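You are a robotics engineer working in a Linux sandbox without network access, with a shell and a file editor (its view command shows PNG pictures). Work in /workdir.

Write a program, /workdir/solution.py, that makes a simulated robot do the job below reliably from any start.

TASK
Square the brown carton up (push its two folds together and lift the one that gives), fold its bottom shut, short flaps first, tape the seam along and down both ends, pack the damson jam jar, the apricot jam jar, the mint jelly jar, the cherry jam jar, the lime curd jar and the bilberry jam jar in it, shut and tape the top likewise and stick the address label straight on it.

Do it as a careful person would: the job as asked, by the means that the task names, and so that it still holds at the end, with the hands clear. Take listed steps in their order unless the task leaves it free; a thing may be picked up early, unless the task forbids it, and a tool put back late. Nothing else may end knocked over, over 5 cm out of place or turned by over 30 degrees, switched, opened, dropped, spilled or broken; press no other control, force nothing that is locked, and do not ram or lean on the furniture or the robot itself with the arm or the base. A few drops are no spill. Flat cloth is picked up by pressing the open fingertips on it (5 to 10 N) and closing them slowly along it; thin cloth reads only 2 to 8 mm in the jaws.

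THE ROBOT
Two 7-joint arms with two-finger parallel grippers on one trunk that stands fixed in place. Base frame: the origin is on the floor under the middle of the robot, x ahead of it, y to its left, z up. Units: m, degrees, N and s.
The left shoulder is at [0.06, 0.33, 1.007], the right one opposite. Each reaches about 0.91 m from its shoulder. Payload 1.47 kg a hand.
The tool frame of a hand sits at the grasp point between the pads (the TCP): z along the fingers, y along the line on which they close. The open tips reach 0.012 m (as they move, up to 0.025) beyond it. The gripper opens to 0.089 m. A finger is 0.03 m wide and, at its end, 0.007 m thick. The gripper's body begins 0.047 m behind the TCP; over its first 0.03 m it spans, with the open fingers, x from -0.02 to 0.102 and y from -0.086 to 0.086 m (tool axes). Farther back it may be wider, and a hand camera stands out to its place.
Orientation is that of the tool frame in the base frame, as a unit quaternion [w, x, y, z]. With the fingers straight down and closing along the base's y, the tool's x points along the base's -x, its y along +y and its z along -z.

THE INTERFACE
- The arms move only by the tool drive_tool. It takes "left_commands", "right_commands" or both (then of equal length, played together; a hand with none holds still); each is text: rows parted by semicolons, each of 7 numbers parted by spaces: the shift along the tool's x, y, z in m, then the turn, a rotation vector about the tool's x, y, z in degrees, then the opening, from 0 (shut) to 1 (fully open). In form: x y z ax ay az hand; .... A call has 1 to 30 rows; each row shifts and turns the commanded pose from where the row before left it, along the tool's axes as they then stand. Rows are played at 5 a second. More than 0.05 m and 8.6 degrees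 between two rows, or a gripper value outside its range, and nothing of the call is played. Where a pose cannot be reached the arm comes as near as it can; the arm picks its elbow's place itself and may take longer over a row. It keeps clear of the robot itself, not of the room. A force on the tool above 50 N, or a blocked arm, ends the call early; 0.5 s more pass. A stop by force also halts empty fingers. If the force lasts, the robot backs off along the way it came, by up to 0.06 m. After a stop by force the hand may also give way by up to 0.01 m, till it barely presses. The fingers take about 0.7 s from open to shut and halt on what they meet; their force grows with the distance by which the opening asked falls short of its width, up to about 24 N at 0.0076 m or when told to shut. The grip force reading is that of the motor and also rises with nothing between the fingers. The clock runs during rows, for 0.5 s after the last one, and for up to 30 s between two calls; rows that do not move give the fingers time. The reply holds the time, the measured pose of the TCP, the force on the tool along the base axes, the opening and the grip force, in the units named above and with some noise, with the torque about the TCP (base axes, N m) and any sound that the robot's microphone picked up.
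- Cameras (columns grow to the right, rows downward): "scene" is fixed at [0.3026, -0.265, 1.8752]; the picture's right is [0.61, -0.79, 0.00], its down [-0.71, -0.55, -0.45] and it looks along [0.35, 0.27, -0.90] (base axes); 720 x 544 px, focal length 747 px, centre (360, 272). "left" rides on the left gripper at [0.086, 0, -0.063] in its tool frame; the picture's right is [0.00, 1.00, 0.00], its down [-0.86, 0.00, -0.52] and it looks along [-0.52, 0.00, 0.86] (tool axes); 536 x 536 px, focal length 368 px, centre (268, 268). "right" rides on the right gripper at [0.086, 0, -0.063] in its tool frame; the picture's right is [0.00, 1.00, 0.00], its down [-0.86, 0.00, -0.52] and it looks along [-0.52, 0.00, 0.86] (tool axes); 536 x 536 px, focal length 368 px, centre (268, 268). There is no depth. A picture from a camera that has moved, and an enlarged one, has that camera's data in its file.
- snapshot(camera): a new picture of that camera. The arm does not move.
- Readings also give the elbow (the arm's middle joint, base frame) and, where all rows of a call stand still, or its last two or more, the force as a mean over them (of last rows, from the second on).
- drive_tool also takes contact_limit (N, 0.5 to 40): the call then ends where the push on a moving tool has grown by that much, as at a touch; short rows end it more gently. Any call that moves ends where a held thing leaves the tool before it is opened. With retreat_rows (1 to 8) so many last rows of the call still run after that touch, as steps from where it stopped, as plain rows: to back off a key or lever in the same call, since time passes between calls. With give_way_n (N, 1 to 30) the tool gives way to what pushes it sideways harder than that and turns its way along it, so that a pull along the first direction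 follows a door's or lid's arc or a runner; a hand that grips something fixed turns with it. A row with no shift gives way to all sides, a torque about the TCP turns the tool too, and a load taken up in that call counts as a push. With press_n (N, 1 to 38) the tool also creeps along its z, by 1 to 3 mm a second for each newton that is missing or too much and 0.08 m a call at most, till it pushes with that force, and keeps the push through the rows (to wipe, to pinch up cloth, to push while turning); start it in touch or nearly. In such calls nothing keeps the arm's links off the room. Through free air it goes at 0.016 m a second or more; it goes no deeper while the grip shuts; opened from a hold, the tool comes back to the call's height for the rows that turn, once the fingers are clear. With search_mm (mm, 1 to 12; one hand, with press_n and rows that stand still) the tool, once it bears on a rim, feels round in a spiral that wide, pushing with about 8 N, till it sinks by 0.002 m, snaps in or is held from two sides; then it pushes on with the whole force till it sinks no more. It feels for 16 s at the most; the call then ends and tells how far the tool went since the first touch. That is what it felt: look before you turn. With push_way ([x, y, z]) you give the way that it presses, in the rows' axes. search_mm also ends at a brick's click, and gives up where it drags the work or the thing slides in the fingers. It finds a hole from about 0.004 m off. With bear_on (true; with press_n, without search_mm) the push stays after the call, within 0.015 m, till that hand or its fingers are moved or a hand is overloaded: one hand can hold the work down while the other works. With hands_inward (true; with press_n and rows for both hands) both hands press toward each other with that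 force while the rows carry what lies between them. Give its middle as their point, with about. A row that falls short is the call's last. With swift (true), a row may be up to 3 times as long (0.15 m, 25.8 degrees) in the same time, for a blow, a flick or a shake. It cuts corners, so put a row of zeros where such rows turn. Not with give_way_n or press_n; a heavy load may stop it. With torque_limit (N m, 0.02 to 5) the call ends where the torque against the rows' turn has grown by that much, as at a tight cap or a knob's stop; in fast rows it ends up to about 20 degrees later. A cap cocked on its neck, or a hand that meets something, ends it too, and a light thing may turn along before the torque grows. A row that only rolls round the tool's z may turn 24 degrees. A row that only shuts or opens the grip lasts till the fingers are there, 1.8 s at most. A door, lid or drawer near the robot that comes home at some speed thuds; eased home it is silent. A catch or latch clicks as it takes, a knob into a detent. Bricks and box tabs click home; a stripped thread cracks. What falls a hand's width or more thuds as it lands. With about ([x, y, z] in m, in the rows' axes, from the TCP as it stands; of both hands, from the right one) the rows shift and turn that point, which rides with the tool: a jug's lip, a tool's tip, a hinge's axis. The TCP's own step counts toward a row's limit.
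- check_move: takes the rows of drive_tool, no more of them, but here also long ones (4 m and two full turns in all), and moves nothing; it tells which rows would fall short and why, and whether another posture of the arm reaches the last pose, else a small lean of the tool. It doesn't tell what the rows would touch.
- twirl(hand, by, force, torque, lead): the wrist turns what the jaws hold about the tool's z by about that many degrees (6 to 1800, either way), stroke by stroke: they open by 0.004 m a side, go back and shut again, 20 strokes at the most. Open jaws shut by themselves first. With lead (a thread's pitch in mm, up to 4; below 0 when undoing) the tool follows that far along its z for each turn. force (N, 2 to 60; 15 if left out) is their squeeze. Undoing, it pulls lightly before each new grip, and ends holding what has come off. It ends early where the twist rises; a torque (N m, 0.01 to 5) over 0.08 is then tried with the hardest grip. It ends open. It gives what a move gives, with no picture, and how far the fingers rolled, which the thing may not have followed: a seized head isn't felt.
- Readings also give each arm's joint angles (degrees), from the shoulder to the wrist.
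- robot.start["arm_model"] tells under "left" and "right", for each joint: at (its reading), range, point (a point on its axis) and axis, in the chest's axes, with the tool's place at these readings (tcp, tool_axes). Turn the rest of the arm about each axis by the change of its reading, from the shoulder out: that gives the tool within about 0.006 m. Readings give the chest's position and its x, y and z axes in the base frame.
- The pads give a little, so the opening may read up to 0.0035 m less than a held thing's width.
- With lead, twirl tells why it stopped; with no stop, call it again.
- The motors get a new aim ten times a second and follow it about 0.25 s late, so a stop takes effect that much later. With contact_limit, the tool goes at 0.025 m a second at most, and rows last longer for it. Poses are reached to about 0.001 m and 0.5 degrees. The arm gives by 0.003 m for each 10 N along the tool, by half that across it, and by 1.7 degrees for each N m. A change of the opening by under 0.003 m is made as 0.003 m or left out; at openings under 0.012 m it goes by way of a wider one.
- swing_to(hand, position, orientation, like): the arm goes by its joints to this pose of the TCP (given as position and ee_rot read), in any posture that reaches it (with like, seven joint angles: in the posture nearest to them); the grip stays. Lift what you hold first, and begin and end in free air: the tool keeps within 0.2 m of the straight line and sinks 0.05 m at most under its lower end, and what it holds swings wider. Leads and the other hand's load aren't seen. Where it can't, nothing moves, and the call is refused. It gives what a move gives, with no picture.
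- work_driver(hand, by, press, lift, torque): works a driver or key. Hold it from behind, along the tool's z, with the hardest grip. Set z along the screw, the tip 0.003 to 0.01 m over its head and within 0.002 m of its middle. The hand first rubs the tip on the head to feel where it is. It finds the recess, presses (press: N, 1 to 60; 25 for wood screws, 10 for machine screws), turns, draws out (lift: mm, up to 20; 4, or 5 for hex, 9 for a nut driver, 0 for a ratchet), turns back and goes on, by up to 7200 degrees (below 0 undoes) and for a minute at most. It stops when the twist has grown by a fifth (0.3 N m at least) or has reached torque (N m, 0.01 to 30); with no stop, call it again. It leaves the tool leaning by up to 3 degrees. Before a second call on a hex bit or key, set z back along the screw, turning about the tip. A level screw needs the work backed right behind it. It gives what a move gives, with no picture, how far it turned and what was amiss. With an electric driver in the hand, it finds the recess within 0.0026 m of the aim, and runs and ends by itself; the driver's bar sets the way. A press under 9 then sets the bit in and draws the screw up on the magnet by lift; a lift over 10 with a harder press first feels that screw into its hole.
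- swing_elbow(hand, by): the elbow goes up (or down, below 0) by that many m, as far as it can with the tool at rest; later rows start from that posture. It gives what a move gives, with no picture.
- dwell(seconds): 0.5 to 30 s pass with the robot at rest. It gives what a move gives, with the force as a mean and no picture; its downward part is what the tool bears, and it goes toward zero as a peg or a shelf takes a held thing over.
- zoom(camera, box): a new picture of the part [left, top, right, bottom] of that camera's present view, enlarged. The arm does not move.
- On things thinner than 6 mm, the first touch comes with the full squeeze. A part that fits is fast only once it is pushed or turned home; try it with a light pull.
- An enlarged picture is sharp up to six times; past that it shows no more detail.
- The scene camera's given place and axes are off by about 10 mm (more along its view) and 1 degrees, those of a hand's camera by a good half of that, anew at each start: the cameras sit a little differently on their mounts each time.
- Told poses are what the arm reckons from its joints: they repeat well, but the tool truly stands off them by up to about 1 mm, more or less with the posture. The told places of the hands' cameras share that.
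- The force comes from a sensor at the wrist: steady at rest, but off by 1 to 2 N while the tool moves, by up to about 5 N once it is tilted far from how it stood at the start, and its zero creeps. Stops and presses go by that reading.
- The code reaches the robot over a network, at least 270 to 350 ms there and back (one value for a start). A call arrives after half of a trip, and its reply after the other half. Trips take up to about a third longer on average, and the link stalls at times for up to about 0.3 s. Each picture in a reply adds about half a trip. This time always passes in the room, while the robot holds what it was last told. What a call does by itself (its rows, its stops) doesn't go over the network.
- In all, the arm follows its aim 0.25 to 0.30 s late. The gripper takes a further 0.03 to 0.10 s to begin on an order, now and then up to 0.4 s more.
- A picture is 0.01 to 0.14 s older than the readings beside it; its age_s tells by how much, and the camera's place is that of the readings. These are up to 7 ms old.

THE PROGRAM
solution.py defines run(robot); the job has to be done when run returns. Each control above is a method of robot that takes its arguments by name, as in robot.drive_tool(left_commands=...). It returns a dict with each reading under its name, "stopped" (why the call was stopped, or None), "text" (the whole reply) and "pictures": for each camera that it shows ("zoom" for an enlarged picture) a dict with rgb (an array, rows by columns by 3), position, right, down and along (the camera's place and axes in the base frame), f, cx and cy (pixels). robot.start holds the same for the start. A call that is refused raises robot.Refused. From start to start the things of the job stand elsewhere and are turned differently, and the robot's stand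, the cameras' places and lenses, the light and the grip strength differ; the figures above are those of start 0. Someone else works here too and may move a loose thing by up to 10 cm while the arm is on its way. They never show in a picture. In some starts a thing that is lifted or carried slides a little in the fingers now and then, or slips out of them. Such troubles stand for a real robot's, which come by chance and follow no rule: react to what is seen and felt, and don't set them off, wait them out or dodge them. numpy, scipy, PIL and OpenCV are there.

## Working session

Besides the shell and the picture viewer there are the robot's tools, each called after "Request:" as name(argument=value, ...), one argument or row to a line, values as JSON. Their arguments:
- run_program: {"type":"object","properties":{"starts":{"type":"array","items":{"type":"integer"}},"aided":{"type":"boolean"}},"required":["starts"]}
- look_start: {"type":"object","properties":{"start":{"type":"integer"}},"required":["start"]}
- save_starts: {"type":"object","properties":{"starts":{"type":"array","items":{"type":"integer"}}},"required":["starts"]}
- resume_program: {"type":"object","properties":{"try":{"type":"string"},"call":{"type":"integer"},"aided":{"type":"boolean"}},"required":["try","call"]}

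Start 0 reads:
clock: 0.0
left_position: [0.3973, 0.2379, 1.0766]
left_ee_rot: [0.0, 0.0, 1.0, 0.0]
left_wrist_force: [0.0, 0.0, 0.0]
left_torque: [0.0, 0.0, 0.0]
left_opening: 0.0888
left_grip_force: 0.1
left_joint angles: [35.7, -26.3, -15.8, 123.0, -7.0, 82.4, -157.6]
left_elbow: [-0.0001, 0.3909, 1.2919]
right_position: [0.388, -0.5597, 1.0859]
right_ee_rot: [0.0, 0.0, 1.0, 0.0]
right_wrist_force: [0.0, 0.0, 0.0]
right_torque: [0.0, 0.0, 0.0]
right_opening: 0.0888
right_grip_force: 0.0
right_joint angles: [-48.3, -15.4, 11.3, 113.1, 3.0, 82.1, 142.2]
right_elbow: [0.0489, -0.3022, 1.3029]
chest position: [-0.0, 0.0001, 1.007]
chest axes: [[1.0, -0.0002, 0.0], [0.0002, 1.0, 0.0], [0.0, 0.0, 1.0]]
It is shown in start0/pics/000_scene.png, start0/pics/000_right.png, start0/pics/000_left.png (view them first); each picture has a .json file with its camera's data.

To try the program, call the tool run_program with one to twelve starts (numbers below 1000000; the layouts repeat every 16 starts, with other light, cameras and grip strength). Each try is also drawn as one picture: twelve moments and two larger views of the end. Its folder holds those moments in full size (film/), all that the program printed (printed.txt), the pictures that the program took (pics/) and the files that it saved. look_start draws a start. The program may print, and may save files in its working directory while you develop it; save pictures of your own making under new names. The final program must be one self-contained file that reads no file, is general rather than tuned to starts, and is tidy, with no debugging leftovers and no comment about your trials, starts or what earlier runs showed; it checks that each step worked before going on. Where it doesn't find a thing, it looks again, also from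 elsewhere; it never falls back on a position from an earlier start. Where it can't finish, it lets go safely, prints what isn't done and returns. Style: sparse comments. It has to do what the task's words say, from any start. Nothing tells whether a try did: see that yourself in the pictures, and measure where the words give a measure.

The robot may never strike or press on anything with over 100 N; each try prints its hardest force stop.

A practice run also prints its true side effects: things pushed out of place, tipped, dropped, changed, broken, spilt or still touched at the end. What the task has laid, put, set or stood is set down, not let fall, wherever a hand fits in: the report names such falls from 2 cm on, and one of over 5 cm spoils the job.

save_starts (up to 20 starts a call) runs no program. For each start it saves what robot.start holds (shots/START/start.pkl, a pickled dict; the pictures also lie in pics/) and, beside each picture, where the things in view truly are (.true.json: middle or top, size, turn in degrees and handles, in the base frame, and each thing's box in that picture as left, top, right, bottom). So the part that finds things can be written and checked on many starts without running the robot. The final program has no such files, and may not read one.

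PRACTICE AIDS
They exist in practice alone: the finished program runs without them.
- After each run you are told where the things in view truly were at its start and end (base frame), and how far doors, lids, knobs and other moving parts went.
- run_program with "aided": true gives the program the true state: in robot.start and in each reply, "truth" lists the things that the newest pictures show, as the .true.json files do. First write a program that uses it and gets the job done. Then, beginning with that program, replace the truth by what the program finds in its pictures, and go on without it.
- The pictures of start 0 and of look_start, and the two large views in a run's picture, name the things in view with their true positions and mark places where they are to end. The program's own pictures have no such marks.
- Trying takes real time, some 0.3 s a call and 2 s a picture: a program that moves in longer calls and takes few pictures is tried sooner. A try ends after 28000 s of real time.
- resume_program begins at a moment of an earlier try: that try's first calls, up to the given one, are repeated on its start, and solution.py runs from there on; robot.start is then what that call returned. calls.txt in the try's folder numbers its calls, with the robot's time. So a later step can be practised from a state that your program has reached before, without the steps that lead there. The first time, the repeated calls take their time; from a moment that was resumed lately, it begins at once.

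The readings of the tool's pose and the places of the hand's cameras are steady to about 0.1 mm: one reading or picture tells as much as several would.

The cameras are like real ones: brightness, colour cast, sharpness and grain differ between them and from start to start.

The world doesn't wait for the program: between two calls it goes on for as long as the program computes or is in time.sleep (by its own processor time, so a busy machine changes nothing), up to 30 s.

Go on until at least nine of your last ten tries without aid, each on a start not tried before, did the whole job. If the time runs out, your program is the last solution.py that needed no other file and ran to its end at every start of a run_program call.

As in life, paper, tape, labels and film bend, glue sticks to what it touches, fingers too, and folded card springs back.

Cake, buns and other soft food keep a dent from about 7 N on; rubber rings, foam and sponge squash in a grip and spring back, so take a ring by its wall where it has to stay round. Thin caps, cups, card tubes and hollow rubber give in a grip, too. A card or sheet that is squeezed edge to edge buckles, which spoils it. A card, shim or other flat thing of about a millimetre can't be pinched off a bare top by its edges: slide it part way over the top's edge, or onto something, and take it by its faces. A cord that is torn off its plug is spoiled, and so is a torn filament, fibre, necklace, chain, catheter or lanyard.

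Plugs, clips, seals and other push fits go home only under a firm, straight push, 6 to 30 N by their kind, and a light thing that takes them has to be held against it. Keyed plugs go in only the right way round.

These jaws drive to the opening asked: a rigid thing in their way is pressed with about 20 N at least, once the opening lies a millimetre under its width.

```bash
cd /workdir; ls -laR . | head -50; cat start0/pics/*.json; nproc; free -g; python3 -V; pip list 2>/dev/null
```

```text
.:
total 16
drwxr-xr-x  4 agent agent 4096 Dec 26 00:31 .
drwxr-xr-x 22 root  root  4096 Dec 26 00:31 ..
drwxr-xr-x  2 agent agent 4096 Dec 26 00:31 pics
drwxr-xr-x  3 agent agent 4096 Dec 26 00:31 start0

./pics:
total 8
drwxr-xr-x 2 agent agent 4096 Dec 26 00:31 .
drwxr-xr-x 4 agent agent 4096 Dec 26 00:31 ..

./start0:
total 12
drwxr-xr-x 3 agent agent 4096 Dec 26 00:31 .
drwxr-xr-x 4 agent agent 4096 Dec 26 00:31 ..
drwxr-xr-x 2 agent agent 4096 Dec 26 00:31 pics

./start0/pics:
total 1388
drwxr-xr-x 2 agent agent   4096 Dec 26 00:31 .
drwxr-xr-x 3 agent agent   4096 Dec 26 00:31 ..
-rw-r--r-- 1 agent agent    196 Jan  1  1970 000_left.json
-rw-r--r-- 1 agent agent 387730 Jan  1  1970 000_left.png
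-rw-r--r-- 1 agent agent    198 Jan  1  1970 000_right.json
-rw-r--r-- 1 agent agent 377202 Jan  1  1970 000_right.png
-rw-r--r-- 1 agent agent    198 Jan  1  1970 000_scene.json
-rw-r--r-- 1 agent agent 628020 Jan  1  1970 000_scene.png
{"position": [0.3109, 0.2379, 1.1396], "right": [-0.0003, 1.0, -0.0001], "down": [0.8557, 0.0003, 0.5174], "along": [0.5174, 0.0001, -0.8557], "f": 368.4, "cx": 268.0, "cy": 268.0, "age_s": 0.113}{"position": [0.3024, -0.5606, 1.1489], "right": [-0.0001, 1.0, -0.0002], "down": [0.8556, 0.0002, 0.5176], "along": [0.5176, -0.0001, -0.8556], "f": 368.4, "cx": 268.0, "cy": 268.0, "age_s": 0.098}{"position": [0.3026, -0.265, 1.8752], "right": [0.6102, -0.7922, 0.0], "down": [-0.7093, -0.5464, -0.4453], "along": [0.3528, 0.2717, -0.8954], "f": 747.1, "cx": 360.0, "cy": 272.0, "age_s": 0.127}2
               total        used        free      shared  buff/cache   available
Mem:               3           0           3           0           0           3
Swap:              0           0           0
Python 3.13.15
```

View /workdir/start0/pics/000_scene.png

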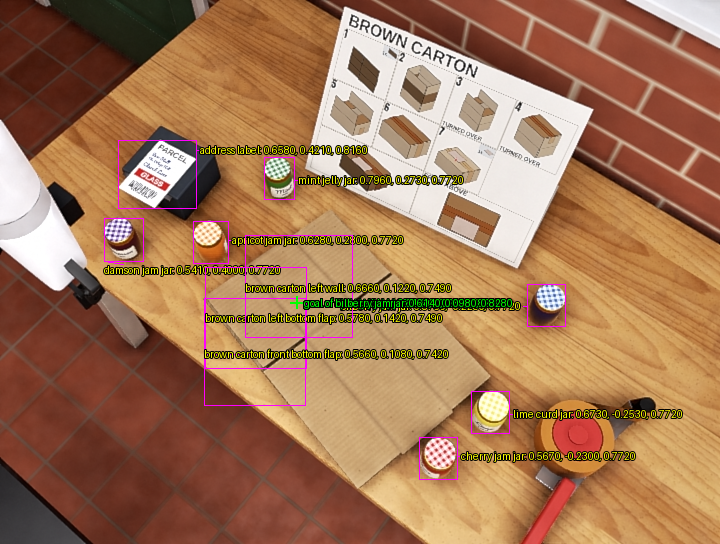

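View /workdir/start0/pics/000_left.png

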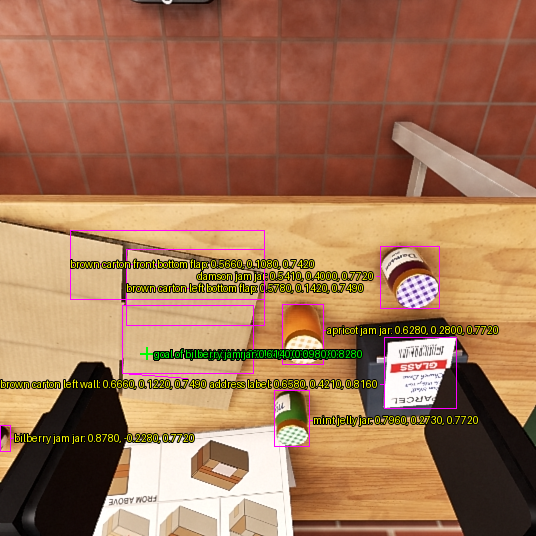

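View /workdir/start0/pics/000_right.png

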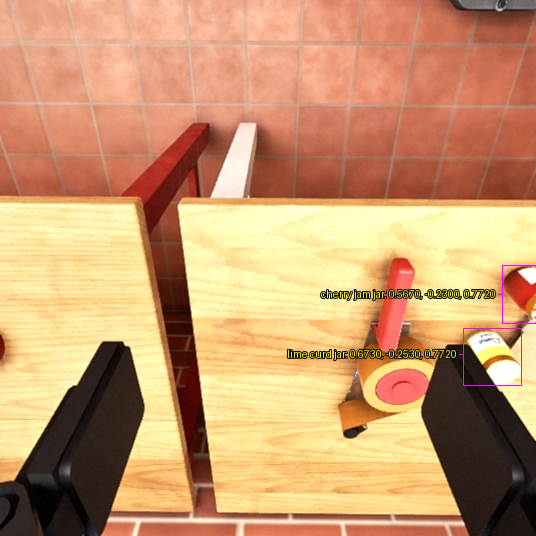

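Request:
save_starts(
  starts=[0,1,2,3,4,5,6,7,8,9,10,11,12,13,14,15],
)

```text
shots/0: start.pkl, pics/000_scene.true.json, pics/000_right.true.json, pics/000_left.true.json
shots/1: start.pkl, pics/000_scene.true.json, pics/000_right.true.json, pics/000_left.true.json
shots/2: start.pkl, pics/000_scene.true.json, pics/000_right.true.json, pics/000_left.true.json
shots/3: start.pkl, pics/000_scene.true.json, pics/000_right.true.json, pics/000_left.true.json
shots/4: start.pkl, pics/000_scene.true.json, pics/000_right.true.json, pics/000_left.true.json
shots/5: start.pkl, pics/000_scene.true.json, pics/000_right.true.json, pics/000_left.true.json
shots/6: start.pkl, pics/000_scene.true.json, pics/000_right.true.json, pics/000_left.true.json
shots/7: start.pkl, pics/000_scene.true.json, pics/000_right.true.json, pics/000_left.true.json
shots/8: start.pkl, pics/000_scene.true.json, pics/000_right.true.json, pics/000_left.true.json
shots/9: start.pkl, pics/000_scene.true.json, pics/000_right.true.json, pics/000_left.true.json
shots/10: start.pkl, pics/000_scene.true.json, pics/000_right.true.json, pics/000_left.true.json
shots/11: start.pkl, pics/000_scene.true.json, pics/000_right.true.json, pics/000_left.true.json
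shots/12: start.pkl, pics/000_scene.true.json, pics/000_right.true.json, pics/000_left.true.json
shots/13: start.pkl, pics/000_scene.true.json, pics/000_right.true.json, pics/000_left.true.json
shots/14: start.pkl, pics/000_scene.true.json, pics/000_right.true.json, pics/000_left.true.json
shots/15: start.pkl, pics/000_scene.true.json, pics/000_right.true.json, pics/000_left.true.json
```

Request:
look_start(
  start=1,
)

```text
clock: 0.0
left_position: [0.3903, 0.2488, 1.1056]
left_ee_rot: [0.0, 0.0, 1.0, 0.0]
left_wrist_force: [0.0, 0.0, 0.0]
left_torque: [0.0, 0.0, 0.0]
left_opening: 0.0887
left_grip_force: 0.0
left_joint angles: [60.4, -33.2, -32.7, 118.5, -17.2, 90.3, -147.9]
left_elbow: [0.0241, 0.452, 1.2759]
right_position: [0.4332, -0.1635, 1.0172]
right_ee_rot: [0.001, 0.001, 1.0, 0.001]
right_wrist_force: [0.0, 0.0, 0.0]
right_torque: [0.0, 0.0, 0.0]
right_opening: 0.0887
right_grip_force: 0.0
right_joint angles: [82.8, -22.7, -50.7, 122.1, -18.1, 73.5, -140.3]
right_elbow: [0.0901, -0.4169, 1.2899]
chest position: [-0.0, 0.0002, 1.007]
chest axes: [[1.0, -0.0002, 0.0], [0.0002, 1.0, 0.0], [0.0, 0.0, 1.0]]
pictures: runs/002_start1/pics/000_scene.png, runs/002_start1/pics/000_right.png, runs/002_start1/pics/000_left.png
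```

```bash
cd /workdir; ls -R shots/0 runs; cat shots/0/pics/000_scene.true.json; echo; python3 -c "
import pickle
d=pickle.load(open('shots/0/start.pkl','rb'))
for k,v in d.items():
    if k=='pictures':
        for c,p in v.items(): print(c,{a:(b if a!='rgb' else b.shape) for a,b in p.items()})
    else: print(k,':',v)
"; python3 -c "import numpy, scipy, cv2, PIL; print(numpy.__version__, scipy.__version__, cv2.__version__, PIL.__version__)"
```

```text
runs:
002_start1

runs/002_start1:
pics

runs/002_start1/pics:
000_left.json
000_left.png
000_right.json
000_right.png
000_scene.json
000_scene.png

shots/0:
pics
start.pkl

shots/0/pics:
000_left.json
000_left.png
000_left.true.json
000_right.json
000_right.png
000_right.true.json
000_scene.json
000_scene.png
000_scene.true.json
{"time_s": 0.0, "things": [{"name": "damson jam jar", "centre": [0.541, 0.4, 0.772], "size": [0.05, 0.05, 0.065], "yaw": -57.0, "tilt": 0, "foot_top_z": [0.74, 0.805], "box": [104, 218, 143, 261]}, {"name": "brown carton inside", "top": [0.614, 0.098, 0.828], "size": [0.228, 0.158], "yaw": -103.0}, {"name": "apricot jam jar", "centre": [0.628, 0.28, 0.772], "size": [0.05, 0.05, 0.065], "yaw": 77.0, "tilt": 0, "foot_top_z": [0.74, 0.805], "box": [193, 221, 228, 263]}, {"name": "mint jelly jar", "centre": [0.796, 0.273, 0.772], "size": [0.05, 0.05, 0.065], "yaw": -26.0, "tilt": 0, "foot_top_z": [0.74, 0.805], "box": [264, 157, 294, 199]}, {"name": "cherry jam jar", "centre": [0.567, -0.23, 0.772], "size": [0.05, 0.05, 0.065], "yaw": -108.0, "tilt": 0, "foot_top_z": [0.74, 0.805], "box": [419, 437, 457, 479]}, {"name": "lime curd jar", "centre": [0.673, -0.253, 0.772], "size": [0.05, 0.05, 0.065], "yaw": -77.0, "tilt": 0, "foot_top_z": [0.74, 0.805], "box": [471, 391, 509, 433]}, {"name": "bilberry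 jam jar", "centre": [0.878, -0.228, 0.772], "size": [0.05, 0.05, 0.065], "yaw": 134.0, "tilt": 0, "foot_top_z": [0.74, 0.805], "box": [527, 284, 565, 326]}, {"name": "address label", "centre": [0.658, 0.421, 0.816], "size": [0.076, 0.114, 0.0], "yaw": -83.0, "tilt": 0, "foot_top_z": [0.815, 0.816], "box": [118, 140, 196, 208]}, {"name": "brown carton left bottom flap", "centre": [0.578, 0.142, 0.749], "handles": [[0.538, 0.123, 0.75]], "moves": "turns", "axis": [-0.22, -0.98, 0.03], "pivot": [0.62, 0.132, 0.749], "now": 0.0, "shut_open": [90.0, 0.0], "box": [205, 267, 306, 368]}, {"name": "brown carton front bottom flap", "centre": [0.566, 0.108, 0.742], "handles": [[0.541, 0.154, 0.742]], "moves": "turns", "axis": [0.22, 0.98, 0.0], "pivot": [0.609, 0.099, 0.742], "now": 0.0, "shut_open": [90.0, 0.0], "box": [204, 298, 305, 405]}, {"name": "brown carton left wall", "centre": [0.666, 0.122, 0.749], "moves": "turns", "axis": [-0.98, 0.22, 0.0], "pivot": [0.647, 0.039, 0.75], "now": 2.0, "shut_open": [90.0, 0.0], "box": [245, 235, 352, 337]}]}
stopped : None
text : clock: 0.0
left_position: [0.3973, 0.2379, 1.0766]
left_ee_rot: [0.0, 0.0, 1.0, 0.0]
left_wrist_force: [0.0, 0.0, 0.0]
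left_torque: [0.0, 0.0, 0.0]
left_opening: 0.0888
left_grip_force: 0.1
left_joint angles: [35.7, -26.3, -15.8, 123.0, -7.0, 82.4, -157.6]
left_elbow: [-0.0001, 0.3909, 1.2919]
right_position: [0.388, -0.5597, 1.0859]
right_ee_rot: [0.0, 0.0, 1.0, 0.0]
right_wrist_force: [0.0, 0.0, 0.0]
right_torque: [0.0, 0.0, 0.0]
right_opening: 0.0888
right_grip_force: 0.0
right_joint angles: [-48.3, -15.4, 11.3, 113.1, 3.0, 82.1, 142.2]
right_elbow: [0.0489, -0.3022, 1.3029]
chest position: [-0.0, 0.0001, 1.007]
chest axes: [[1.0, -0.0002, 0.0], [0.0002, 1.0, 0.0], [0.0, 0.0, 1.0]]
clock : 0.0
left_position : [0.3973, 0.2379, 1.0766]
left_ee_rot : [0.0, 0.0, 1.0, 0.0]
left_wrist_force : [0.0, 0.0, 0.0]
left_torque : [0.0, 0.0, 0.0]
left_opening : 0.0888
left_grip_force : 0.1
left_joint angles : [35.7, -26.3, -15.8, 123.0, -7.0, 82.4, -157.6]
left_elbow : [-0.0001, 0.3909, 1.2919]
right_position : [0.388, -0.5597, 1.0859]
right_ee_rot : [0.0, 0.0, 1.0, 0.0]
right_wrist_force : [0.0, 0.0, 0.0]
right_torque : [0.0, 0.0, 0.0]
right_opening : 0.0888
right_grip_force : 0.0
right_joint angles : [-48.3, -15.4, 11.3, 113.1, 3.0, 82.1, 142.2]
right_elbow : [0.0489, -0.3022, 1.3029]
chest position : [-0.0, 0.0001, 1.007]
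chest axes : [[1.0, -0.0002, 0.0], [0.0002, 1.0, 0.0], [0.0, 0.0, 1.0]]
scene {'position': array([ 0.3026, -0.265 ,  1.8752]), 'right': array([ 0.6102, -0.7922,  0.    ]), 'down': array([-0.7093, -0.5464, -0.4453]), 'along': array([ 0.3528,  0.2717, -0.8954]), 'f': 747.1, 'cx': 360.0, 'cy': 272.0, 'age_s': 0.127, 'rgb': (544, 720, 3)}
right {'position': array([ 0.3024, -0.5606,  1.1489]), 'right': array([-1.e-04,  1.e+00, -2.e-04]), 'down': array([8.556e-01, 2.000e-04, 5.176e-01]), 'along': array([ 5.176e-01, -1.000e-04, -8.556e-01]), 'f': 368.4, 'cx': 268.0, 'cy': 268.0, 'age_s': 0.098, 'rgb': (536, 536, 3)}
left {'position': array([0.3109, 0.2379, 1.1396]), 'right': array([-3.e-04,  1.e+00, -1.e-04]), 'down': array([8.557e-01, 3.000e-04, 5.174e-01]), 'along': array([ 5.174e-01,  1.000e-04, -8.557e-01]), 'f': 368.4, 'cx': 268.0, 'cy': 268.0, 'age_s': 0.113, 'rgb': (536, 536, 3)}
arm_model : {'left': {'at': [35.7, -26.28, -15.85, 123.01, -7.02, 82.44, -157.65], 'range': [[-175.0, 175.0], [-116.0, 118.0], [-175.0, 175.0], [-3.0, 181.0], [-175.0, 175.0], [-95.0, 178.0], [-175.0, 175.0]], 'point': [[0.06, 0.33, 0.0], [0.06, 0.33, 0.0], [-0.0454, 0.4057, 0.2627], [-0.0002, 0.3909, 0.2851], [0.3268, 0.2668, 0.3164], [0.3268, 0.2668, 0.3164], [0.3971, 0.2379, 0.2194]], 'axis': [[0.0, 0.0, -1.0], [0.5835, 0.8121, 0.0], [0.3596, -0.2584, -0.8966], [0.3625, 0.9241, -0.1209], [-0.9169, 0.3769, 0.1312], [0.3802, 0.9249, 0.0002], [-0.0003, 0.0, 1.0]], 'slides': [False, False, False, False, False, False, False], 'tcp': [0.3971, 0.2379, 0.0696], 'tool_axes': [[-1.0, -0.0001, -0.0003], [-0.0001, 1.0, 0.0], [0.0003, 0.0, -1.0]]}, 'right': {'at': [-48.27, -15.42, 11.33, 113.06, 3.04, 82.06, 142.24], 'range': [[-175.0, 175.0], [-116.0, 118.0], [-175.0, 175.0], [-3.0, 181.0], [-175.0, 175.0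], [-95.0, 178.0], [-175.0, 175.0]], 'point': [[0.06, -0.33, 0.0], [0.06, -0.33, 0.0], [0.0081, -0.2718, 0.2824], [0.0489, -0.302, 0.2961], [0.328, -0.513, 0.3256], [0.328, -0.513, 0.3256], [0.3881, -0.5596, 0.2287]], 'axis': [[0.0, 0.0, 1.0], [0.7463, 0.6657, 0.0], [-0.177, 0.1985, 0.964], [0.6057, 0.794, -0.0522], [0.7831, -0.6064, -0.1377], [0.6123, 0.7906, 0.0002], [0.0004, -0.0001, -1.0]], 'slides': [False, False, False, False, False, False, False], 'tcp': [0.3882, -0.5596, 0.0789], 'tool_axes': [[-1.0, -0.0001, -0.0004], [-0.0001, 1.0, -0.0001], [0.0004, -0.0001, -1.0]]}}
2.3.5 1.16.1 4.12.0 12.3.0
```

```bash
cd /workdir; mkdir -p tmp; python3 -c "
from PIL import Image
import pickle
for g in range(4):
    W=Image.new('RGB',(1440,1088))
    for i in range(4):
        d=pickle.load(open(f'shots/{g*4+i}/start.pkl','rb'))
        W.paste(Image.fromarray(d['pictures']['scene']['rgb']),((i%2)*720,(i//2)*544))
    W.save(f'tmp/g{g}.png')
"
```

```text
(no output)
```

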